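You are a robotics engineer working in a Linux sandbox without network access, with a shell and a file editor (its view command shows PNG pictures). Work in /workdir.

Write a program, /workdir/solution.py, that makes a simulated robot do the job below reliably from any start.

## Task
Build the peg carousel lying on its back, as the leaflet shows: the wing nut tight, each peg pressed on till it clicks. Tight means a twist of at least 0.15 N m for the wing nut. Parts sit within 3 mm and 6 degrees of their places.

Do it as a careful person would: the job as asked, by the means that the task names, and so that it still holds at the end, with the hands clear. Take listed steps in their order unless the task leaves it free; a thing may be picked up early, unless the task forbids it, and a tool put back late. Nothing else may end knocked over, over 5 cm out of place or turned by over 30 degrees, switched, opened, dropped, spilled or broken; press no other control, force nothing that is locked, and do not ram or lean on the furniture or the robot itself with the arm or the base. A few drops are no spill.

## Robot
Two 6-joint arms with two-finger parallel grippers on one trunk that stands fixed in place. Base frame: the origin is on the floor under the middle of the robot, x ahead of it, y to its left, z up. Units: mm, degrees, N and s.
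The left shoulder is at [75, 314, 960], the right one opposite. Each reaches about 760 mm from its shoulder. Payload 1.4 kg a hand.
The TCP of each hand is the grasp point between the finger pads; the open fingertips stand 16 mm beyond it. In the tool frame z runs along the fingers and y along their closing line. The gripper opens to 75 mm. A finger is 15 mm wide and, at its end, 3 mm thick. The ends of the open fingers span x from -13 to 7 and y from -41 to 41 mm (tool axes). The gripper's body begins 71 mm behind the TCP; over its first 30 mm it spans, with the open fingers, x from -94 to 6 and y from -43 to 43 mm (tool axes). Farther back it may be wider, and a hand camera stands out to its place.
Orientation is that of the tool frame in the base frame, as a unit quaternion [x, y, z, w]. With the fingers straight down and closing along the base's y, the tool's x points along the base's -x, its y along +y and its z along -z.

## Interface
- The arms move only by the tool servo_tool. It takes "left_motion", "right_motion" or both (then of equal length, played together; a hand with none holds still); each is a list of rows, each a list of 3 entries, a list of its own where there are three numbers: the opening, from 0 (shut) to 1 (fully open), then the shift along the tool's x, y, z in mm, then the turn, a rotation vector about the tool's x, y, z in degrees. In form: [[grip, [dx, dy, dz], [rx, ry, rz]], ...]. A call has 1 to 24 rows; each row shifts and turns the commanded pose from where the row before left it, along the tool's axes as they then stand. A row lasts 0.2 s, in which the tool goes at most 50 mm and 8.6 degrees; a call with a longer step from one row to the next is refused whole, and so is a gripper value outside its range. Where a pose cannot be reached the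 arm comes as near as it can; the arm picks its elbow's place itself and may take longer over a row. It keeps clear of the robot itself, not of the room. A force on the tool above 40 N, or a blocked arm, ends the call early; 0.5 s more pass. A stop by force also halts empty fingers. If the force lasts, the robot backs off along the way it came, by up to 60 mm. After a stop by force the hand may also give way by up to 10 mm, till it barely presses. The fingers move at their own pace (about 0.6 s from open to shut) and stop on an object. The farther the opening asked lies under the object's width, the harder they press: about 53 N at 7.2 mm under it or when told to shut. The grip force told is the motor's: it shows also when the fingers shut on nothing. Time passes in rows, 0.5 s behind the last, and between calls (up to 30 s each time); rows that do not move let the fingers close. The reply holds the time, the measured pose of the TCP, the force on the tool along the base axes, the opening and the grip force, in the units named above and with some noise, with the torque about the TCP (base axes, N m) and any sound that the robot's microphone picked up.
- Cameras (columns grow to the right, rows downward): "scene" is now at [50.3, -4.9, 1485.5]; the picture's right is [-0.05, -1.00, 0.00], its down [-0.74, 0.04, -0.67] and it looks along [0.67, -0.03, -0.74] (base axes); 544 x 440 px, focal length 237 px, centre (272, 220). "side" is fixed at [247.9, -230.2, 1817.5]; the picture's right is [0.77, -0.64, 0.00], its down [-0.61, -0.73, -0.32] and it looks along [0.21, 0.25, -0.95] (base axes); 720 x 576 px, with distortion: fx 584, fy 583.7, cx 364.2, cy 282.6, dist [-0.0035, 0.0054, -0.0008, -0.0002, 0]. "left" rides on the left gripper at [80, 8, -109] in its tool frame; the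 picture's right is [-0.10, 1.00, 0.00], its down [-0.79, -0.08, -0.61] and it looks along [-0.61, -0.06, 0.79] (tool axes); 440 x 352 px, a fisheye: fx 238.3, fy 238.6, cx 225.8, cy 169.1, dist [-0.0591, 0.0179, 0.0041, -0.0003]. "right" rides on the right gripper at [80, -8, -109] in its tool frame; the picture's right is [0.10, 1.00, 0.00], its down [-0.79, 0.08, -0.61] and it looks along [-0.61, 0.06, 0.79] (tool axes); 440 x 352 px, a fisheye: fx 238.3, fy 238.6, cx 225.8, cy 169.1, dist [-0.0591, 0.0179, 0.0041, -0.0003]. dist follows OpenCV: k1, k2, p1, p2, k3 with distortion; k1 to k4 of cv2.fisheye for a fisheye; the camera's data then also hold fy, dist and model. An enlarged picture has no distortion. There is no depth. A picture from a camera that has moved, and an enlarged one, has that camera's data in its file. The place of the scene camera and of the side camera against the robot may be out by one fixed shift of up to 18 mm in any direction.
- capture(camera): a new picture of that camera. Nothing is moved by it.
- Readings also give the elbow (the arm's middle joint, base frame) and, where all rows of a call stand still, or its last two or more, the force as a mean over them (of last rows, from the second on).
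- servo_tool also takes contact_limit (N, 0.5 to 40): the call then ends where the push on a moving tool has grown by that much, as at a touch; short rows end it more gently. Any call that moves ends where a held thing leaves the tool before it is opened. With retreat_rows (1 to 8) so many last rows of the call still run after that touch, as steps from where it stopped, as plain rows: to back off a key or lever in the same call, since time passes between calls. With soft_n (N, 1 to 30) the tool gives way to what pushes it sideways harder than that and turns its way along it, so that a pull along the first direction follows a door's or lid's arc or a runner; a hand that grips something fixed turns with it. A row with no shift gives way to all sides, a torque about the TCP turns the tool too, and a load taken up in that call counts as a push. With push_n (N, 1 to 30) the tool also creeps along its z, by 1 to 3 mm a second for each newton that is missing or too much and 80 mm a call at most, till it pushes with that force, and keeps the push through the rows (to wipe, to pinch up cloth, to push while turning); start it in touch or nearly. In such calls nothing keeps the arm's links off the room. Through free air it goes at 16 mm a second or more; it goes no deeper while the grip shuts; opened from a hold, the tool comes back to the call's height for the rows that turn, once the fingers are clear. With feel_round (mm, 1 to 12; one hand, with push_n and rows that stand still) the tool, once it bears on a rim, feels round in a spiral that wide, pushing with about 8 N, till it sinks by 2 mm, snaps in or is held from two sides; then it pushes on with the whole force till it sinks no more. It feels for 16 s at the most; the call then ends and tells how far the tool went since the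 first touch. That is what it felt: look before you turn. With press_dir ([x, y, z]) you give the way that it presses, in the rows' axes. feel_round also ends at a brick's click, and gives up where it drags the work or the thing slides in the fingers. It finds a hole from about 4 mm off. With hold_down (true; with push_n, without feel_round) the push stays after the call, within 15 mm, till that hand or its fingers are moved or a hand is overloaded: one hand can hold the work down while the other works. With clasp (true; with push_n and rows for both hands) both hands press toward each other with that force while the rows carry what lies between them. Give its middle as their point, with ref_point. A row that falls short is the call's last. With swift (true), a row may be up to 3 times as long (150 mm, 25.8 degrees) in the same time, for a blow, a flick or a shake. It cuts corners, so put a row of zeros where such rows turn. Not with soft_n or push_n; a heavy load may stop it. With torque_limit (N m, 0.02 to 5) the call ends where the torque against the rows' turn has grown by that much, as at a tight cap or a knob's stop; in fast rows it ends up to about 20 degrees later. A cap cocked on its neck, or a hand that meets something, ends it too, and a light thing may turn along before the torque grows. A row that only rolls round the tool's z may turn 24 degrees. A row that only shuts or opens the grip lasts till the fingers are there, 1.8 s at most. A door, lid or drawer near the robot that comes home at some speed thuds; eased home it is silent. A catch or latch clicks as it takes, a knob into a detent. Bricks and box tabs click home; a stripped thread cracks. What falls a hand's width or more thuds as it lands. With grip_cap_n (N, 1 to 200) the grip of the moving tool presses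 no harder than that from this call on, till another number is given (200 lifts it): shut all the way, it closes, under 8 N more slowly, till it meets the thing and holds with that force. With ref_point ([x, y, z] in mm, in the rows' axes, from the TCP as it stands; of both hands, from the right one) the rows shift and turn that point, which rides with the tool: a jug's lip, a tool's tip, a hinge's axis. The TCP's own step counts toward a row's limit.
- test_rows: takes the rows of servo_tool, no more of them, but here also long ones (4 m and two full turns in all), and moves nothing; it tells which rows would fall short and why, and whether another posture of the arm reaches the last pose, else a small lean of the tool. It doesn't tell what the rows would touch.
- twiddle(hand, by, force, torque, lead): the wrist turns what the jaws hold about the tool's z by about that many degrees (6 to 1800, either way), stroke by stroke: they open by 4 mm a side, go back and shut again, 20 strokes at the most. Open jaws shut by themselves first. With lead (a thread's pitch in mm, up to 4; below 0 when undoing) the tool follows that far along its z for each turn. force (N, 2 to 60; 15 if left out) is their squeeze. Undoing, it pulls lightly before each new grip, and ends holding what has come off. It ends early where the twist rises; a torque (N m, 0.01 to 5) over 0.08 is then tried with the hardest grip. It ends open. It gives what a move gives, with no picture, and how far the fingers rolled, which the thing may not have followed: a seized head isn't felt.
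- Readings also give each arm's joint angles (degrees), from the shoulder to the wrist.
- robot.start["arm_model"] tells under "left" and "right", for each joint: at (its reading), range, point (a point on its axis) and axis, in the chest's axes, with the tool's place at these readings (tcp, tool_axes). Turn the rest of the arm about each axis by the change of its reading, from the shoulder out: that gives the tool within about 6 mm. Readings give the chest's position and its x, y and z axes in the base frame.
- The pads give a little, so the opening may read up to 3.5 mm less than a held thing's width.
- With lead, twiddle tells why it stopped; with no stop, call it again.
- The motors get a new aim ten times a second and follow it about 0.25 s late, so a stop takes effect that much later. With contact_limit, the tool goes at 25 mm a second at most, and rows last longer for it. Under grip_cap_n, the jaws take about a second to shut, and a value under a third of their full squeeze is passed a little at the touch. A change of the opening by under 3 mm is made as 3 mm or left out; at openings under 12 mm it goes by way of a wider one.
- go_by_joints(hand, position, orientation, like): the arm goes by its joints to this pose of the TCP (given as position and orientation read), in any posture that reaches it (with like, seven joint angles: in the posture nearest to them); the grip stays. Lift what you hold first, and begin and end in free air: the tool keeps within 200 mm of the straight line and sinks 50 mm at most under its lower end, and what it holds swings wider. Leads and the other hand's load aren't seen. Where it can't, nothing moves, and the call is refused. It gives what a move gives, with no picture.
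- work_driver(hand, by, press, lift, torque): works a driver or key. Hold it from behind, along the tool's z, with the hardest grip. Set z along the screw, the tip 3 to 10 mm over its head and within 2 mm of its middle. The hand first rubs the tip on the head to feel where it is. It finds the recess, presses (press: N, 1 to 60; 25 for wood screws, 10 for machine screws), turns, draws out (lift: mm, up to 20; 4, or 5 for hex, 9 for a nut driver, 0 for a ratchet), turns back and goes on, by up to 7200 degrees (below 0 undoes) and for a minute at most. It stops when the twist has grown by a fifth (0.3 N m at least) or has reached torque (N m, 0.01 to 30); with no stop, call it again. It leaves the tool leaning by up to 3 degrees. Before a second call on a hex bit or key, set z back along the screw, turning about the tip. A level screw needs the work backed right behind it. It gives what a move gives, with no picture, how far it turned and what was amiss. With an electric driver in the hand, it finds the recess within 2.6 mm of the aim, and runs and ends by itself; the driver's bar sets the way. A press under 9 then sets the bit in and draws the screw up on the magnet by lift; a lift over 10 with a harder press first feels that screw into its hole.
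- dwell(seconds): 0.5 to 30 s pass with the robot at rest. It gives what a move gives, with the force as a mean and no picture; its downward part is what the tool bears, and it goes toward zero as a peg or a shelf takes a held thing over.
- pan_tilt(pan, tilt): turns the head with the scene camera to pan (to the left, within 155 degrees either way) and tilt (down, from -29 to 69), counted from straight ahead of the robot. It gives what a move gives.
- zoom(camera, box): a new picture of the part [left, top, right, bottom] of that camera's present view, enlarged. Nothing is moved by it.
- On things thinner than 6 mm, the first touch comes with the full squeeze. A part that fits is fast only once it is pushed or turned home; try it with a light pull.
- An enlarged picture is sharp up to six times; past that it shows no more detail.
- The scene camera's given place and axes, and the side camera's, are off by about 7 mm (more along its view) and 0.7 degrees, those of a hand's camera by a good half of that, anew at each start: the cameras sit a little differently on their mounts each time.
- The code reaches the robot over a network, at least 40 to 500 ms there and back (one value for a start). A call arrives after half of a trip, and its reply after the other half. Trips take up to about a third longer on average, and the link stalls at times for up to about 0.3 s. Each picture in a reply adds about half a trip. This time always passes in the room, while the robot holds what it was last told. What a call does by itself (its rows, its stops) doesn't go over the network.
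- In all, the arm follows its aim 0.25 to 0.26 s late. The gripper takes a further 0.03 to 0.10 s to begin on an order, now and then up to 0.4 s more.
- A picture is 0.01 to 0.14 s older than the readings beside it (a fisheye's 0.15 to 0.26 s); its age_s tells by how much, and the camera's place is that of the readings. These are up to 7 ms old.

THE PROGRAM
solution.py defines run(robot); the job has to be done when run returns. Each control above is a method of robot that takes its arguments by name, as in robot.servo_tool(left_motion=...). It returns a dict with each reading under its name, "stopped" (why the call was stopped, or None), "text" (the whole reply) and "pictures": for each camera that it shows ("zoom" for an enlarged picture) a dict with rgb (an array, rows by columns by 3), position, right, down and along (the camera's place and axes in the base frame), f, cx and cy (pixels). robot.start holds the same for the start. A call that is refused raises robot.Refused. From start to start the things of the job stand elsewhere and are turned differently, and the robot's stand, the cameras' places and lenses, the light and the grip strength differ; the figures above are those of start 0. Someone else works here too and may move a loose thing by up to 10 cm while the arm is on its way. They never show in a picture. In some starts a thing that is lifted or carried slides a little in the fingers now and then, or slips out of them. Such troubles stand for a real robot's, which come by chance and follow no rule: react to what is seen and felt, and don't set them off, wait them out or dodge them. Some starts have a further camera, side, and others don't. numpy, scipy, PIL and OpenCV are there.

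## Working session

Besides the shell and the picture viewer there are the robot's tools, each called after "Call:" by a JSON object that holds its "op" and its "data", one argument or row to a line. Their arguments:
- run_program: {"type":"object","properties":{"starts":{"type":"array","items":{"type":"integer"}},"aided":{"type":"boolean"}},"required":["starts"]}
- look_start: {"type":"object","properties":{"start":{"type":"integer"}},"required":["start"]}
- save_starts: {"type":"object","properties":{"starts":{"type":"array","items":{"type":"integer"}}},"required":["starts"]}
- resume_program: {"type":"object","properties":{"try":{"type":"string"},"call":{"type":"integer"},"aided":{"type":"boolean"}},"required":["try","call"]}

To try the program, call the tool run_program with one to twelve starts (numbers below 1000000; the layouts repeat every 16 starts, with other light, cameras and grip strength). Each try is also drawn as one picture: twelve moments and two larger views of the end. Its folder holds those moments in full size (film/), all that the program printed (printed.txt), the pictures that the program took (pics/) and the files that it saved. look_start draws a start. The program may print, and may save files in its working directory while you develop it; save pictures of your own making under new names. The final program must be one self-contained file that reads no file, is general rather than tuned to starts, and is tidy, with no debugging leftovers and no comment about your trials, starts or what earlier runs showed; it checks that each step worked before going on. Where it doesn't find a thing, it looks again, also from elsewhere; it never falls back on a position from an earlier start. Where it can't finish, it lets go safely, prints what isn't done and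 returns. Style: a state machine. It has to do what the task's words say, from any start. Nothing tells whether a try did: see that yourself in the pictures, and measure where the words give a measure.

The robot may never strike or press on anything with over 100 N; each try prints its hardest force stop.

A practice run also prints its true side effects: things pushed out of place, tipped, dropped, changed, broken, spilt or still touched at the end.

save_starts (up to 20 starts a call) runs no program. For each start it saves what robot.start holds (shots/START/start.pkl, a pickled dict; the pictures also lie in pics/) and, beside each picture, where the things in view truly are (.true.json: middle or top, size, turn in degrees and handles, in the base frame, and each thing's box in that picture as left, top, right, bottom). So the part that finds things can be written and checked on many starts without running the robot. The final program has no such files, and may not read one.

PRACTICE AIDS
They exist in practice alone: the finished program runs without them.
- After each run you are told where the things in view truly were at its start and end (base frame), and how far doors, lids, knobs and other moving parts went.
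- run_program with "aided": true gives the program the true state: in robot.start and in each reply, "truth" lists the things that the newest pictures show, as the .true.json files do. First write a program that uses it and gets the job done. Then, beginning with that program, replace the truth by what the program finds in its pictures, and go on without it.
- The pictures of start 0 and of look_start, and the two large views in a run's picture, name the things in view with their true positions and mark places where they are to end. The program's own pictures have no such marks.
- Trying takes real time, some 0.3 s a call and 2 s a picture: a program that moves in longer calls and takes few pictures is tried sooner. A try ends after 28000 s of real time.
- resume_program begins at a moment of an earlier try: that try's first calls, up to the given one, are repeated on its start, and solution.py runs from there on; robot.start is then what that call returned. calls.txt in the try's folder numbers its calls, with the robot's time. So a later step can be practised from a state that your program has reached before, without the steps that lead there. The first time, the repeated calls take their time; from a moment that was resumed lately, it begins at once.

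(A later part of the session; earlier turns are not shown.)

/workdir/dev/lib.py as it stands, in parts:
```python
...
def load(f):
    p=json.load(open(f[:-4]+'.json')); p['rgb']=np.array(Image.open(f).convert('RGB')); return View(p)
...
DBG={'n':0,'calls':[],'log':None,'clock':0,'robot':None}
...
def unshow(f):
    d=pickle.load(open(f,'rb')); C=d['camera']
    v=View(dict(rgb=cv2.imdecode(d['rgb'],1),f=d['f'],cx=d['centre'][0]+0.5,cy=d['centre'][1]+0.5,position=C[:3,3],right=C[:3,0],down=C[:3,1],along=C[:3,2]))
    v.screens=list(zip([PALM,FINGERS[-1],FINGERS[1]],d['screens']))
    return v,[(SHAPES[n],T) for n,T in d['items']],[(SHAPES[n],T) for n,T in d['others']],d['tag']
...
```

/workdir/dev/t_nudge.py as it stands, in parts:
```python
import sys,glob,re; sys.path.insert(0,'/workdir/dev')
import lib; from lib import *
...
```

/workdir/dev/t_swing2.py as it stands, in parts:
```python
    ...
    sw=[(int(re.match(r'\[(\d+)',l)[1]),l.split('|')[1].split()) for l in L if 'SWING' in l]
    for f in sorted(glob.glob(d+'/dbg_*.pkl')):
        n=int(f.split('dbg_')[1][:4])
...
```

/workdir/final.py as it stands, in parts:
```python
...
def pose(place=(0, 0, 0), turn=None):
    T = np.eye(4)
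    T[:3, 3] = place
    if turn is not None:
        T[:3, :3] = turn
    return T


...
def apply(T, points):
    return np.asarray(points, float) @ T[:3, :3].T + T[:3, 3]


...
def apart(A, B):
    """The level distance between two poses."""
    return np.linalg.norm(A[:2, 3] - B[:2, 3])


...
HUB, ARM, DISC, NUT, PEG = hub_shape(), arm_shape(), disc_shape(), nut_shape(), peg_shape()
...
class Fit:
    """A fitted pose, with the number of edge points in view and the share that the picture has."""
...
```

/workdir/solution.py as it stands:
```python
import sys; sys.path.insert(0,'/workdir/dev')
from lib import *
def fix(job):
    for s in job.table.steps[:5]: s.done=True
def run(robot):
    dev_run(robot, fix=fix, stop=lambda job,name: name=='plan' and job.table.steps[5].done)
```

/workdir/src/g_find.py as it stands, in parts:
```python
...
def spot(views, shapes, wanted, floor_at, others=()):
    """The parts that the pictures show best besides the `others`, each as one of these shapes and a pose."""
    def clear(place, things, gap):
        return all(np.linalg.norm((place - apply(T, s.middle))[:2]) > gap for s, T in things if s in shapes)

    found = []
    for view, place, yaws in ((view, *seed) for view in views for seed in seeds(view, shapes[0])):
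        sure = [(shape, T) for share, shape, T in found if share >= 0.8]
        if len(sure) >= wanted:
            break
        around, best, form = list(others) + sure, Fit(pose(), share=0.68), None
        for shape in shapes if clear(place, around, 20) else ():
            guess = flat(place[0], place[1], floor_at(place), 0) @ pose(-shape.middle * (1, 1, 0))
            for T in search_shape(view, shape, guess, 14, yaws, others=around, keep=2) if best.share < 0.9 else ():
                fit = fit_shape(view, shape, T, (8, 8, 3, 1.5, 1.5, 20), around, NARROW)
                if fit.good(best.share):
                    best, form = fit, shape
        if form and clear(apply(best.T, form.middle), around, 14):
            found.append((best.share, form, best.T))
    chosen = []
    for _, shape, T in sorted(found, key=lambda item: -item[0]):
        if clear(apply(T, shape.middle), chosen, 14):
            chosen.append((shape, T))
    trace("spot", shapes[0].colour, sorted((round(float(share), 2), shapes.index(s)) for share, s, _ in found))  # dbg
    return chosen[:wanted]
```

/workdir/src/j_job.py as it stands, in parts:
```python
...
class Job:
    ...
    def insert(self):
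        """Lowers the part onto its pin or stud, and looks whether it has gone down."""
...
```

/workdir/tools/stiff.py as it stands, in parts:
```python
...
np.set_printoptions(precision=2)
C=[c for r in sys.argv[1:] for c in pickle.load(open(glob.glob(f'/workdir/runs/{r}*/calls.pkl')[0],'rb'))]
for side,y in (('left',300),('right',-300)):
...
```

```bash
cd /workdir && cat > /tmp/t_f4.py <<'E'
import sys,glob; sys.path.insert(0,'/workdir/dev')
from lib import *
DBG['log']=None
runs=sys.argv[1:]
shapes=[ARM]+[k.shape for k in FALLEN]
for d in [d for r in runs for d in sorted(glob.glob(f'/workdir/runs/{r}*'))]:
    groups={}
    for f in sorted(glob.glob(d+'/dbg_*.pkl')):
        if pickle.load(open(f,'rb'))['tag']=='survey': groups.setdefault(f[-10:-6],[]).append(f)
    for n,fs in list(groups.items())[:2]:
        L=[unshow(f) for f in fs[:3]]
        views=[L[1][0],L[0][0],L[2][0]]; items=L[0][1]
        hub=items[0][1]
        loose=[(s,T) for s,T in items if s in shapes and apart(T,hub)>30]
        if not loose: continue
        others=[(s,T) for s,T in items if not(s in shapes and apart(T,hub)>30)]
        def floor_at(p):
            near=min(loose,key=lambda x:np.linalg.norm((apply(x[1],x[0].middle)-p)[:2])); return near[1][2,3]
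        print(d.split('/')[-1],n,len(loose),[shapes.index(s) for s,T in loose],end=' ')
        found=spot(views,shapes,len(loose),floor_at,others)
E
(python /tmp/t_f4.py 042 045 > /tmp/o1.txt &  python /tmp/t_f4.py 050 051 064 073 074 075 > /tmp/o2.txt; wait); cat /tmp/o1.txt /tmp/o2.txt | cut -c1-170
```

```text
042_start100 0011 6 [0, 0, 0, 0, 0, 0] spot 4 [(0.97, 0), (0.98, 0), (0.98, 0), (0.99, 0), (0.99, 0), (1.0, 0)]
042_start100 0026 6 [0, 0, 0, 0, 0, 0] spot 4 [(0.97, 0), (0.98, 0), (0.98, 0), (0.98, 0), (0.98, 0), (0.99, 0)]
042_start104 0011 6 [0, 0, 0, 0, 0, 0] spot 4 [(0.98, 0), (0.98, 0), (0.99, 0), (0.99, 0), (0.99, 0), (0.99, 0)]
042_start109 0011 6 [0, 0, 0, 0, 0, 0] spot 4 [(0.97, 0), (0.98, 0), (0.98, 0), (0.98, 0), (0.99, 0), (0.99, 0)]
042_start112 0011 6 [0, 0, 0, 0, 0, 0] spot 4 [(0.98, 0), (0.98, 0), (0.98, 0), (0.99, 0), (0.99, 0), (1.0, 0)]
042_start112 0031 6 [0, 0, 0, 0, 0, 0] spot 4 [(0.97, 0), (0.98, 0), (0.98, 0), (0.98, 0), (0.99, 0), (0.99, 0)]
042_start113 0011 6 [0, 0, 0, 0, 0, 0] spot 4 [(0.97, 0), (0.98, 0), (0.98, 0), (0.98, 0), (0.98, 0), (0.99, 0)]
042_start114 0012 6 [0, 0, 0, 0, 0, 0] spot 4 [(0.98, 0), (0.98, 0), (0.98, 0), (0.98, 0), (0.99, 0), (0.99, 0)]
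042_start115 0011 6 [0, 0, 0, 0, 0, 0] spot 4 [(0.97, 0), (0.98, 0), (0.98, 0), (0.98, 0), (0.98, 0), (0.98, 0)]
042_start115 0040 6 [0, 0, 0, 0, 0, 0] spot 4 [(0.98, 0), (0.98, 0), (0.98, 0), (0.98, 0), (0.98, 0), (0.98, 0)]
042_start116 0011 6 [0, 0, 0, 0, 0, 0] spot 4 [(0.98, 0), (0.98, 0), (0.99, 0), (0.99, 0), (0.99, 0), (0.99, 0)]
042_start117 0011 6 [0, 0, 0, 0, 0, 0] spot 4 [(0.99, 0), (0.99, 0), (0.99, 0), (0.99, 0), (0.99, 0), (0.99, 0)]
042_start118 0011 6 [0, 0, 0, 0, 0, 0] spot 4 [(0.98, 0), (0.98, 0), (0.99, 0), (0.99, 0), (0.99, 0), (0.99, 0)]
042_start119 0012 6 [0, 0, 0, 0, 0, 0] spot 4 [(0.98, 0), (0.98, 0), (0.99, 0), (0.99, 0), (0.99, 0), (0.99, 0)]
042_start119 0271 1 [0] spot 4 [(1.0, 0)]
042_start120 0011 6 [0, 0, 0, 0, 0, 0] spot 4 [(0.97, 0), (0.98, 0), (0.98, 0), (0.98, 0), (0.99, 0), (1.0, 0)]
042_start120 0227 1 [0] spot 4 [(0.99, 0)]
045_start121 0011 6 [0, 0, 0, 0, 0, 0] spot 4 [(0.98, 0), (0.99, 0), (0.99, 0), (0.99, 0), (1.0, 0), (1.0, 0)]
045_start121 0032 6 [0, 0, 0, 0, 0, 0] spot 4 [(0.98, 0), (0.99, 0), (0.99, 0), (0.99, 0), (0.99, 0), (1.0, 0)]
045_start122 0011 6 [0, 0, 0, 0, 0, 0] spot 4 [(0.97, 0), (0.97, 0), (0.97, 0), (0.98, 0), (0.98, 0), (0.98, 0)]
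045_start123 0011 6 [0, 0, 0, 0, 0, 0] spot 4 [(0.98, 0), (0.98, 0), (0.99, 0), (0.99, 0), (0.99, 0), (0.99, 0)]
045_start124 0011 6 [0, 0, 0, 0, 0, 0] spot 4 [(0.98, 0), (0.98, 0), (0.98, 0), (0.99, 0), (1.0, 0), (1.0, 0)]
045_start124 0032 6 [0, 0, 0, 0, 0, 0] spot 4 [(0.97, 0), (0.99, 0), (0.99, 0), (0.99, 0), (0.99, 0), (1.0, 0)]
045_start125 0011 6 [0, 0, 0, 0, 0, 0] spot 4 [(0.95, 0), (0.97, 0), (0.97, 0), (0.98, 0), (0.98, 0), (0.98, 0)]
045_start126 0011 6 [0, 0, 0, 0, 0, 0] spot 4 [(0.98, 0), (0.99, 0), (0.99, 0), (0.99, 0), (0.99, 0), (0.99, 0)]
045_start127 0011 6 [0, 0, 0, 0, 0, 0] spot 4 [(0.98, 0), (0.99, 0), (0.99, 0), (0.99, 0), (0.99, 0), (0.99, 0)]
045_start127 0329 1 [0] spot 4 [(1.0, 0)]
045_start128 0011 6 [0, 0, 0, 0, 0, 0] spot 4 [(0.97, 0), (0.97, 0), (0.97, 0), (0.98, 0), (0.98, 0), (0.98, 0)]
045_start129 0011 6 [0, 0, 0, 0, 0, 0] spot 4 [(0.97, 0), (0.98, 0), (0.98, 0), (0.98, 0), (0.99, 0), (1.0, 0)]
045_start130 0012 6 [0, 0, 0, 0, 0, 0] spot 4 [(0.98, 0), (0.98, 0), (0.99, 0), (0.99, 0), (0.99, 0), (1.0, 0)]
045_start131 0011 6 [0, 0, 0, 0, 0, 0] spot 4 [(0.98, 0), (0.98, 0), (0.98, 0), (0.98, 0), (0.99, 0), (0.99, 0)]
045_start131 0124 4 [0, 0, 0, 0] spot 4 [(0.98, 0), (0.98, 0), (0.98, 0), (0.98, 0)]
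045_start132 0011 6 [0, 0, 0, 0, 0, 0] spot 4 [(0.98, 0), (0.98, 0), (0.99, 0), (0.99, 0), (0.99, 0), (1.0, 0)]
050_start145 0012 6 [0, 0, 0, 0, 0, 0] spot 4 [(0.97, 0), (0.97, 0), (0.98, 0), (0.98, 0), (0.99, 0), (0.99, 0)]
050_start146 0012 6 [0, 0, 0, 0, 0, 0] spot 4 [(0.98, 0), (0.98, 0), (0.99, 0), (0.99, 0), (0.99, 0), (0.99, 0)]
050_start146 0279 1 [0] spot 4 [(0.99, 0)]
050_start147 0011 6 [0, 0, 0, 0, 0, 0] spot 4 [(0.98, 0), (0.98, 0), (0.98, 0), (0.98, 0), (0.98, 0), (0.98, 0)]
050_start148 0012 6 [0, 0, 0, 0, 0, 0] spot 4 [(0.98, 0), (0.98, 0), (0.98, 0), (0.99, 0), (0.99, 0), (0.99, 0)]
050_start149 0012 6 [0, 0, 0, 0, 0, 0] spot 4 [(0.97, 0), (0.98, 0), (0.98, 0), (0.98, 0), (0.99, 0), (0.99, 0)]
050_start150 0011 6 [0, 0, 0, 0, 0, 0] spot 4 [(0.98, 0), (0.98, 0), (0.99, 0), (0.99, 0), (0.99, 0), (0.99, 0)]
050_start151 0012 6 [0, 0, 0, 0, 0, 0] spot 4 [(0.98, 0), (0.98, 0), (0.99, 0), (0.99, 0), (1.0, 0), (1.0, 0)]
050_start152 0011 6 [0, 0, 0, 0, 0, 0] spot 4 [(0.98, 0), (0.98, 0), (0.98, 0), (0.98, 0), (0.99, 0), (1.0, 0)]
050_start153 0011 6 [0, 0, 0, 0, 0, 0] spot 4 [(0.99, 0), (0.99, 0), (0.99, 0), (0.99, 0), (0.99, 0), (1.0, 0)]
050_start153 0038 6 [0, 0, 0, 0, 0, 0] spot 4 [(0.98, 0), (0.98, 0), (0.98, 0), (0.99, 0), (0.99, 0), (0.99, 0)]
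050_start154 0012 6 [0, 0, 0, 0, 0, 0] spot 4 [(0.97, 0), (0.98, 0), (0.98, 0), (0.98, 0), (0.98, 0), (0.98, 0)]
050_start157 0012 6 [0, 0, 0, 0, 0, 0] spot 4 [(0.97, 0), (0.98, 0), (0.98, 0), (0.98, 0), (0.98, 0), (0.99, 0)]
050_start160 0011 6 [0, 0, 0, 0, 0, 0] spot 4 [(0.97, 0), (0.98, 0), (0.98, 0), (0.98, 0), (0.98, 0), (0.99, 0)]
051_start147 0011 6 [0, 0, 0, 0, 0, 0] spot 4 [(0.97, 0), (0.97, 0), (0.98, 0), (0.98, 0), (0.99, 0), (1.0, 0)]
051_start151 0012 6 [0, 0, 0, 0, 0, 0] spot 4 [(0.98, 0), (0.98, 0), (0.99, 0), (0.99, 0), (0.99, 0), (1.0, 0)]
051_start151 0129 4 [0, 0, 0, 0] spot 4 [(0.98, 0), (0.98, 0), (0.99, 0), (1.0, 0)]
051_start152 0011 6 [0, 0, 0, 0, 0, 0] spot 4 [(0.75, 0), (0.97, 0), (0.97, 0), (0.97, 0), (0.97, 0), (0.98, 0), (0.99, 0)]
051_start152 0147 3 [0, 0, 0] spot 4 [(0.76, 0), (0.98, 0), (0.99, 0), (1.0, 0)]
051_start154 0012 6 [0, 0, 0, 0, 0, 0] spot 4 [(0.98, 0), (0.98, 0), (0.98, 0), (0.98, 0), (0.98, 0), (0.98, 0)]
051_start155 0011 6 [0, 0, 0, 0, 0, 0] spot 4 [(0.98, 0), (0.98, 0), (0.98, 0), (0.98, 0), (0.99, 0), (0.99, 0)]
051_start156 0011 6 [0, 0, 0, 0, 0, 0] spot 4 [(0.98, 0), (0.98, 0), (0.99, 0), (0.99, 0), (0.99, 0), (1.0, 0)]
051_start156 0032 6 [0, 0, 0, 0, 0, 0] spot 4 [(0.96, 0), (0.98, 0), (0.98, 0), (0.99, 0), (1.0, 0), (1.0, 0)]
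051_start157 0012 6 [0, 0, 0, 0, 0, 0] spot 4 [(0.97, 0), (0.97, 0), (0.98, 0), (0.98, 0), (0.98, 0), (0.98, 0)]
051_start158 0011 6 [0, 0, 0, 0, 0, 0] spot 4 [(0.97, 0), (0.98, 0), (0.99, 0), (0.99, 0), (0.99, 0), (0.99, 0)]
051_start159 0011 6 [0, 0, 0, 0, 0, 0] spot 4 [(0.98, 0), (0.98, 0), (0.98, 0), (0.99, 0), (0.99, 0), (0.99, 0)]
051_start160 0011 6 [0, 0, 0, 0, 0, 0] spot 4 [(0.97, 0), (0.98, 0), (0.98, 0), (0.98, 0), (0.98, 0), (0.99, 0)]
051_start160 0031 6 [0, 0, 0, 0, 0, 0] spot 4 [(0.97, 0), (0.98, 0), (0.98, 0), (0.98, 0), (0.98, 0), (0.98, 0)]
051_start161 0011 6 [0, 0, 0, 0, 0, 0] spot 4 [(0.97, 0), (0.97, 0), (0.98, 0), (0.99, 0), (0.99, 0), (0.99, 0)]
051_start162 0012 6 [0, 0, 0, 0, 0, 0] spot 4 [(0.96, 0), (0.99, 0), (0.99, 0), (0.99, 0), (0.99, 0), (1.0, 0)]
064_start185 0011 6 [0, 0, 0, 0, 0, 0] spot 4 [(0.99, 0), (0.99, 0), (0.99, 0), (0.99, 0), (0.99, 0), (1.0, 0)]
064_start185 0033 6 [0, 0, 0, 0, 0, 0] spot 4 [(0.98, 0), (0.98, 0), (0.99, 0), (0.99, 0), (0.99, 0), (0.99, 0)]
064_start186 0011 6 [0, 0, 0, 0, 0, 0] spot 4 [(0.97, 0), (0.98, 0), (0.98, 0), (0.98, 0), (0.98, 0), (0.98, 0)]
064_start187 0011 6 [0, 0, 0, 0, 0, 0] spot 4 [(0.98, 0), (0.98, 0), (0.99, 0), (0.99, 0), (0.99, 0), (0.99, 0)]
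064_start187 0031 6 [0, 0, 0, 0, 0, 0] spot 4 [(0.98, 0), (0.98, 0), (0.99, 0), (0.99, 0), (0.99, 0), (0.99, 0)]
064_start190 0011 6 [0, 0, 0, 0, 0, 0] spot 4 [(0.98, 0), (0.98, 0), (0.99, 0), (0.99, 0), (0.99, 0), (0.99, 0)]
064_start190 0175 3 [0, 0, 0] spot 4 [(0.98, 0), (0.99, 0), (0.99, 0)]
064_start196 0012 6 [0, 0, 0, 0, 0, 0] spot 4 [(0.99, 0), (0.99, 0), (0.99, 0), (0.99, 0), (0.99, 0), (0.99, 0)]
064_start198 0011 6 [0, 0, 0, 0, 0, 0] spot 4 [(0.98, 0), (0.98, 0), (0.98, 0), (0.98, 0), (0.98, 0), (0.99, 0)]
064_start198 0261 1 [0] spot 4 [(0.99, 0)]
073_start205 0014 2 [1, 2] spot 4 [(0.91, 2), (0.92, 1)]
073_start205 0058 2 [0, 1] spot 4 [(0.89, 1), (0.93, 0)]
074_start198 0014 1 [1] spot 4 [(0.93, 1)]
074_start198 0044 1 [1] spot 4 [(0.93, 1)]
075_start198 0014 1 [1] spot 4 [(0.91, 1)]
075_start198 0051 1 [1] spot 4 [(0.93, 1)]
```

Call:
{"op": "resume_program", "data": {
  "try": "053_start180",
  "call": 538,
  "aided": true
}}

```text
start 180: the program ran to its end; ended at 955 s after 89 calls; force stops 0; side effects: none; picture: runs/076_start180/film.png
truly, at the start (base frame, mm): carousel hub middle [621.0, -77.0, 761.0], turned -98.0 degrees; carousel arm middle [417.0, 230.0, 758.0], turned -90.0 degrees; carousel arm middle [460.0, 230.0, 758.0], turned -90.0 degrees; carousel arm middle [503.0, 230.0, 758.0], turned -90.0 degrees; carousel arm middle [546.0, 230.0, 758.0], turned -90.0 degrees; carousel arm middle [589.0, 230.0, 758.0], turned -90.0 degrees; carousel arm middle [632.0, 230.0, 758.0], turned -90.0 degrees; locking disc middle [600.0, -320.0, 749.0], turned -90.0 degrees; swivel peg middle [440.0, -295.0, 781.0], turned -90.0 degrees; swivel peg middle [440.0, -370.0, 781.0], turned -90.0 degrees; swivel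 peg middle [440.0, -445.0, 781.0], turned -90.0 degrees; swivel peg middle [510.0, -295.0, 781.0], turned -90.0 degrees; swivel peg middle [510.0, -370.0, 781.0], turned -90.0 degrees; swivel peg middle [510.0, -445.0, 781.0], turned -90.0 degrees; wing nut middle [600.0, -425.0, 755.0], turned -90.0 degrees; arm tray middle [525.0, 230.0, 746.0], turned -90.0 degrees
truly, at the end (base frame, mm): carousel hub middle [422.0, -9.0, 761.0], turned 30.0 degrees; carousel arm middle [501.0, -75.0, 754.0], turned -29.0 degrees; carousel arm middle [380.0, -9.0, 754.0], turned 153.0 degrees; carousel arm middle [440.0, 28.0, 754.0], turned 90.0 degrees; carousel arm middle [501.0, -7.0, 754.0], turned 29.0 degrees; carousel arm middle [443.0, -111.0, 754.0], turned -86.0 degrees; carousel arm middle [381.0, -76.0, 754.0], turned -149.0 degrees; locking disc middle [600.0, -320.0, 749.0], turned -90.0 degrees; swivel peg middle [440.0, -295.0, 781.0], turned -90.0 degrees; swivel peg middle [440.0, -370.0, 781.0], turned -90.0 degrees; swivel peg middle [440.0, -445.0, 781.0], turned -90.0 degrees; swivel peg middle [510.0, -295.0, 781.0], turned -90.0 degrees; swivel peg middle [510.0, -370.0, 781.0], turned -90.0 degrees; swivel peg middle [510.0, -445.0, 781.0], turned -90.0 degrees; wing nut middle [600.0, -425.0, 755.0], turned -90.0 degrees; arm tray middle [525.0, 231.0, 746.0], turned -90.0 degrees
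real 94 s, cpu 24 s
```

Call:
{"op": "resume_program", "data": {
  "try": "061_start198",
  "call": 572,
  "aided": true
}}

```text
start 198: the program ran to its end; ended at 1097 s after 117 calls; force stops 0; side effects: none; picture: runs/077_start198/film.png
truly, at the start (base frame, mm): carousel hub middle [584.0, -132.0, 761.0], turned -67.0 degrees; carousel arm middle [415.0, 192.0, 758.0], turned -89.0 degrees; carousel arm middle [458.0, 193.0, 758.0], turned -89.0 degrees; carousel arm middle [501.0, 193.0, 758.0], turned -89.0 degrees; carousel arm middle [544.0, 194.0, 758.0], turned -89.0 degrees; carousel arm middle [587.0, 194.0, 758.0], turned -89.0 degrees; carousel arm middle [630.0, 195.0, 758.0], turned -89.0 degrees; locking disc middle [576.0, -353.0, 749.0], turned -85.0 degrees; swivel peg middle [414.0, -342.0, 781.0], turned -85.0 degrees; swivel peg middle [421.0, -417.0, 781.0], turned -85.0 degrees; swivel peg middle [427.0, -491.0, 781.0], turned -85.0 degrees; swivel peg middle [484.0, -336.0, 781.0], turned -85.0 degrees; swivel peg middle [491.0, -410.0, 781.0], turned -85.0 degrees; swivel peg middle [497.0, -485.0, 781.0], turned -85.0 degrees; wing nut middle [585.0, -457.0, 755.0], turned -85.0 degrees; arm tray middle [523.0, 194.0, 746.0], turned -89.0 degrees
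truly, at the end (base frame, mm): carousel hub middle [420.0, -44.0, 761.0], turned 23.0 degrees; carousel arm middle [492.0, -118.0, 754.0], turned -34.0 degrees; carousel arm middle [378.0, -38.0, 754.0], turned 146.0 degrees; carousel arm middle [442.0, -9.0, 754.0], turned 85.0 degrees; carousel arm middle [498.0, -49.0, 754.0], turned 25.0 degrees; carousel arm middle [429.0, -147.0, 754.0], turned -94.0 degrees; carousel arm middle [371.0, -106.0, 754.0], turned -156.0 degrees; locking disc middle [576.0, -353.0, 749.0], turned -85.0 degrees; swivel peg middle [414.0, -342.0, 781.0], turned -85.0 degrees; swivel peg middle [421.0, -417.0, 781.0], turned -85.0 degrees; swivel peg middle [427.0, -491.0, 781.0], turned -85.0 degrees; swivel peg middle [484.0, -336.0, 781.0], turned -85.0 degrees; swivel peg middle [491.0, -410.0, 781.0], turned -85.0 degrees; swivel peg middle [497.0, -485.0, 781.0], turned -85.0 degrees; wing nut middle [585.0, -457.0, 755.0], turned -85.0 degrees; arm tray middle [525.0, 194.0, 746.0], turned -89.0 degrees
real 117 s, cpu 33 s
```

```bash
cd /workdir && cat > /tmp/q6.py <<'E'
import glob,pickle,numpy as np
n=0
for d in sorted(glob.glob('/workdir/runs/0[2-7]*')):
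    seen=set(); first=None; any_=False
    for f in sorted(glob.glob(d+'/dbg_*_0.pkl')):
        try: p=pickle.load(open(f,'rb'))
        except Exception: continue
        if p['tag']!='survey': continue
        any_=True
        it=p['items']; hub=it[0][1]
        for name,T in it[1:]:
            if abs(T[2,3]-740)<0.1 and np.linalg.norm((T-hub)[:2,3])>30 and name not in seen:
                seen.add(name); print(d.split('/')[-1],f[-10:-6],name,T[:2,3].round(),'hub',hub[:2,3].round())
    n+=any_
print(n)
E
python /tmp/q6.py; grep -h "not where\|has moved\|been moved" runs/0[3-6]*/printed.txt | sort | uniq -c
```

```text
032_start18 0855 peg [ 349. -402.] hub [ 350. -109.]
032_start24 0929 peg [ 291. -234.] hub [380.  68.]
10
     26 align: an arm is not where it was seen before
      2 align: the hub is not where it was seen before
      1 carry: an arm is not where it was seen before
     45 fetch: a part is not where it was seen before
      1 fetch: the arm has moved
      1 insert: the hub is not where it was seen before
      6 locate: a part is not where it was seen before
      5 look_down: an arm is not where it was seen before
      1 look_down: the hub is not where it was seen before
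      1 reach_nut: a part is not where it was seen before
      1 rearrange: a part is not where it was seen before
      7 screw: a part is not where it was seen before
     11 shift_hub: a part is not where it was seen before
      6 straighten: an arm is not where it was seen before
```

```bash
cd /workdir && sed -i "s/dbg_\*_0.pkl/dbg_*_1.pkl/" /tmp/q6.py && python /tmp/q6.py
```

```text
032_start18 0855 peg [ 349. -402.] hub [ 350. -109.]
032_start24 0929 peg [ 291. -234.] hub [380.  68.]
033_start48 0011 arm [641. 376.] hub [516. 108.]
037_start68 0011 arm [644. 278.] hub [590. -76.]
037_start76 0011 arm [582. 359.] hub [504. -41.]
039_start76 0204 arm [570. 348.] hub [385. -54.]
073_start205 0014 f1 [ 336. -158.] hub [355. -72.]
073_start205 0058 arm [526.  14.] hub [518. -16.]
125
```

```bash
cd /workdir && python - <<'E'
import sys; sys.path.insert(0,'tools'); from ed import *
sub('src/g_find.py','''        around, best, form = list(others) + sure, Fit(pose(), share=0.68), None
''','''        around, best, form = list(others) + sure, Fit(pose(), share=0.8 if ARM in shapes else 0.68), None
''')
sub('src/g_find.py','if best.share < 0.9 else ():','if best.share < 0.94 else ():')
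E
grep -n "best.share < " src/g_find.py; python tools/build.py && cp final.py solution.py && wc solution.py; cat tools/build.py | head -30
```

```text
144:            for T in search_shape(view, shape, guess, 14, yaws, others=around, keep=2) if best.share < 0.94 else ():
/workdir/final.py 2080 lines; long: []
undefined []
unused [] attrs []
  2080  12904 105741 solution.py
import glob,re,ast,sys
DOC='''"""Builds the peg carousel: six arms, the locking disc, the wing nut and six pegs, in the leaflet's order.

The head's camera finds the parts. Each hand then finds what it takes, and what that goes onto, with
its own camera, by fitting models of the parts to the edges in enlarged pictures. The class Job, at
the end of this file, is the state machine.
"""
'''
parts=[]
for f in sorted(glob.glob('/workdir/src/[a-y]_*.py')):
    parts.append(''.join(l for l in open(f) if not l.rstrip().endswith('# dbg')).strip('\n'))
text=DOC+'\n\n\n'.join(parts)+'\n'
text=re.sub(r'\n{4,}','\n\n\n',text)
tree=ast.parse(text)
out=sys.argv[1] if len(sys.argv)>1 else '/workdir/final.py'
open(out,'w').write(text)
print(out,text.count('\n'),'lines; long:',[i+1 for i,l in enumerate(text.split('\n')) if len(l)>120])
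import builtins,collections
defined=collections.Counter(); used=collections.Counter(); attr_set=set(); attr_get=set()
for n in ast.walk(tree):
    if isinstance(n,ast.Name): (used if isinstance(n.ctx,ast.Load) else defined)[n.id]+=1
    elif isinstance(n,(ast.FunctionDef,ast.ClassDef)): defined[n.name]+=1
    elif isinstance(n,ast.arg): defined[n.arg]+=1
    elif isinstance(n,ast.alias): defined[n.asname or n.name]+=1
    elif isinstance(n,ast.ExceptHandler) and n.name: defined[n.name]+=1
    elif isinstance(n,ast.Attribute): (attr_get if isinstance(n.ctx,ast.Load) else attr_set).add(n.attr)
print('undefined',[k for k in used if k not in defined and not hasattr(builtins,k)])
print('unused',[k for k in defined if k not in used and k not in attr_get and k not in('_','run','__init__')],'attrs',sorted(attr_set-attr_get))
```

Call:
{"op": "run_program", "data": {
  "starts": [205,198,180]
}}

```text
start 205: the program ran to its end; ended at 2363 s after 1220 calls; force stops 0; side effects: none; picture: runs/078_start205/film.png
truly, at the start (base frame, mm): carousel hub middle [436.0, 59.0, 761.0], turned 0.0 degrees; carousel arm middle [316.0, 343.0, 758.0], turned -92.0 degrees; carousel arm middle [359.0, 341.0, 758.0], turned -92.0 degrees; carousel arm middle [402.0, 340.0, 758.0], turned -92.0 degrees; carousel arm middle [445.0, 338.0, 758.0], turned -92.0 degrees; carousel arm middle [488.0, 336.0, 758.0], turned -92.0 degrees; carousel arm middle [531.0, 334.0, 758.0], turned -92.0 degrees; locking disc middle [524.0, -212.0, 749.0], turned -93.0 degrees; swivel peg middle [366.0, -177.0, 781.0], turned -93.0 degrees; swivel peg middle [362.0, -252.0, 781.0], turned -93.0 degrees; swivel peg middle [357.0, -327.0, 781.0], turned -93.0 degrees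; swivel peg middle [436.0, -181.0, 781.0], turned -93.0 degrees; swivel peg middle [431.0, -256.0, 781.0], turned -93.0 degrees; swivel peg middle [427.0, -331.0, 781.0], turned -93.0 degrees; wing nut middle [518.0, -316.0, 755.0], turned -93.0 degrees; peg tray middle [446.0, -257.0, 746.0], turned -93.0 degrees
truly, at the end (base frame, mm): carousel hub middle [393.0, 48.0, 761.0], turned -75.0 degrees; carousel arm middle [340.0, 105.0, 754.0], turned 104.0 degrees; carousel arm middle [291.0, 57.0, 754.0], turned 164.0 degrees; carousel arm middle [406.0, 87.0, 754.0], turned 45.0 degrees; carousel arm middle [308.0, -11.0, 754.0], turned -135.0 degrees; carousel arm middle [424.0, 20.0, 754.0], turned -15.0 degrees; carousel arm middle [375.0, -28.0, 754.0], turned -75.0 degrees; locking disc middle [357.0, 39.0, 763.0], turned -133.0 degrees; swivel peg middle [275.0, -44.0, 795.0], turned 46.0 degrees; swivel peg middle [440.0, 120.0, 795.0], turned -135.0 degrees; swivel peg middle [469.0, 8.0, 795.0], turned 166.0 degrees; swivel peg middle [246.0, 69.0, 795.0], turned 164.0 degrees; swivel peg middle [387.0, -74.0, 795.0], turned -75.0 degrees; swivel peg middle [328.0, 151.0, 795.0], turned -74.0 degrees; wing nut middle [357.0, 39.0, 779.0], turned 126.0 degrees; arm tray middle [424.0, 339.0, 746.0], turned -92.0 degrees
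fetch: the arm has been moved
The carousel is built.

start 198: the program ran to its end; ended at 1763 s after 1069 calls; force stops 0; side effects: none; picture: runs/078_start198/film.png
truly, at the start (base frame, mm): carousel hub middle [584.0, -132.0, 761.0], turned -67.0 degrees; carousel arm middle [415.0, 192.0, 758.0], turned -89.0 degrees; carousel arm middle [458.0, 193.0, 758.0], turned -89.0 degrees; carousel arm middle [501.0, 193.0, 758.0], turned -89.0 degrees; carousel arm middle [544.0, 194.0, 758.0], turned -89.0 degrees; carousel arm middle [587.0, 194.0, 758.0], turned -89.0 degrees; carousel arm middle [630.0, 195.0, 758.0], turned -89.0 degrees; locking disc middle [576.0, -353.0, 749.0], turned -85.0 degrees; swivel peg middle [414.0, -342.0, 781.0], turned -85.0 degrees; swivel peg middle [421.0, -417.0, 781.0], turned -85.0 degrees; swivel peg middle [427.0, -491.0, 781.0], turned -85.0 degrees; swivel peg middle [484.0, -336.0, 781.0], turned -85.0 degrees; swivel peg middle [491.0, -410.0, 781.0], turned -85.0 degrees; swivel peg middle [497.0, -485.0, 781.0], turned -85.0 degrees; wing nut middle [585.0, -457.0, 755.0], turned -85.0 degrees; arm tray middle [523.0, 194.0, 746.0], turned -89.0 degrees
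truly, at the end (base frame, mm): carousel hub middle [498.0, -115.0, 761.0], turned -97.0 degrees; carousel arm middle [398.0, -137.0, 754.0], turned -158.0 degrees; carousel arm middle [525.0, -85.0, 754.0], turned 22.0 degrees; carousel arm middle [516.0, -153.0, 754.0], turned -37.0 degrees; carousel arm middle [453.0, -179.0, 754.0], turned -97.0 degrees; carousel arm middle [406.0, -69.0, 754.0], turned 143.0 degrees; carousel arm middle [470.0, -42.0, 754.0], turned 84.0 degrees; locking disc middle [461.0, -110.0, 763.0], turned 1.0 degrees; swivel peg middle [354.0, -155.0, 795.0], turned -157.0 degrees; swivel peg middle [447.0, -226.0, 795.0], turned 84.0 degrees; swivel peg middle [475.0, 5.0, 795.0], turned 83.0 degrees; swivel peg middle [568.0, -67.0, 795.0], turned -158.0 degrees; swivel peg middle [369.0, -41.0, 795.0], turned -36.0 degrees; swivel peg middle [554.0, -181.0, 795.0], turned -38.0 degrees; wing nut middle [461.0, -110.0, 779.0], turned 106.0 degrees; peg tray middle [504.0, -409.0, 746.0], turned -85.0 degrees
The carousel is built.

start 180: the program ran to its end; ended at 1598 s after 988 calls; force stops 0; side effects: none; picture: runs/078_start180/film.png
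truly, at the start (base frame, mm): carousel hub middle [621.0, -77.0, 761.0], turned -98.0 degrees; carousel arm middle [417.0, 230.0, 758.0], turned -90.0 degrees; carousel arm middle [460.0, 230.0, 758.0], turned -90.0 degrees; carousel arm middle [503.0, 230.0, 758.0], turned -90.0 degrees; carousel arm middle [546.0, 230.0, 758.0], turned -90.0 degrees; carousel arm middle [589.0, 230.0, 758.0], turned -90.0 degrees; carousel arm middle [632.0, 230.0, 758.0], turned -90.0 degrees; locking disc middle [600.0, -320.0, 749.0], turned -90.0 degrees; swivel peg middle [440.0, -295.0, 781.0], turned -90.0 degrees; swivel peg middle [440.0, -370.0, 781.0], turned -90.0 degrees; swivel peg middle [440.0, -445.0, 781.0], turned -90.0 degrees; swivel peg middle [510.0, -295.0, 781.0], turned -90.0 degrees; swivel peg middle [510.0, -370.0, 781.0], turned -90.0 degrees; swivel peg middle [510.0, -445.0, 781.0], turned -90.0 degrees; wing nut middle [600.0, -425.0, 755.0], turned -90.0 degrees; arm tray middle [525.0, 230.0, 746.0], turned -90.0 degrees
truly, at the end (base frame, mm): carousel hub middle [466.0, -36.0, 761.0], turned -25.0 degrees; carousel arm middle [456.0, -139.0, 754.0], turned -85.0 degrees; carousel arm middle [445.0, -1.0, 754.0], turned 95.0 degrees; carousel arm middle [507.0, -29.0, 754.0], turned 36.0 degrees; carousel arm middle [514.0, -99.0, 754.0], turned -24.0 degrees; carousel arm middle [394.0, -110.0, 754.0], turned -146.0 degrees; carousel arm middle [387.0, -41.0, 754.0], turned 155.0 degrees; locking disc middle [450.0, -70.0, 763.0], turned -75.0 degrees; swivel peg middle [355.0, -136.0, 795.0], turned 36.0 degrees; swivel peg middle [545.0, -2.0, 795.0], turned 36.0 degrees; swivel peg middle [441.0, 46.0, 795.0], turned 95.0 degrees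; swivel peg middle [345.0, -21.0, 795.0], turned 155.0 degrees; swivel peg middle [460.0, -186.0, 795.0], turned -84.0 degrees; swivel peg middle [556.0, -117.0, 795.0], turned -23.0 degrees; wing nut middle [450.0, -70.0, 779.0], turned 180.0 degrees; peg tray middle [523.0, -370.0, 746.0], turned -90.0 degrees
The carousel is built.
```

```bash
cd /workdir && cp solution.py final_078.py && cp -r src src_bak078 && cat /tmp/chk.py
```

```text
import numpy as np,sys
def check(name,hub,arms,disc,pegs,nut):
    hx,hy,hyaw=hub; h=lambda a:np.array([np.cos(np.radians(a)),np.sin(np.radians(a))])
    c=np.array([hx,hy])-37*h(hyaw+90)
    def dev(p,r):
        return min((np.linalg.norm(np.array(p[:2])-c-r*h(hyaw+60*k)),k) for k in range(6))
    A=[dev(a,69.75) for a in arms]; P=[dev(p,117-1) for p in pegs]
    ang=max(abs((a[2]-hyaw+30)%60-30) for a in arms)
    print(name,'arms %.1f mm %d deg'%(max(A)[0],ang),'pegs %.1f mm'%max(P)[0],'disc %.1f nut %.1f'%(np.linalg.norm(disc-c),np.linalg.norm(nut[:2]-c)),'slots',len({k for _,k in A}),len({k for _,k in P}),'nut yaw',(nut[2]-hyaw)%180)
for line in open(sys.argv[1]):
    name,rest=line.split(':'); v=[np.array(x.split(),float) for x in rest.split(';')]
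    check(name,v[0],v[1:7],v[7],v[8:14],v[14])
```

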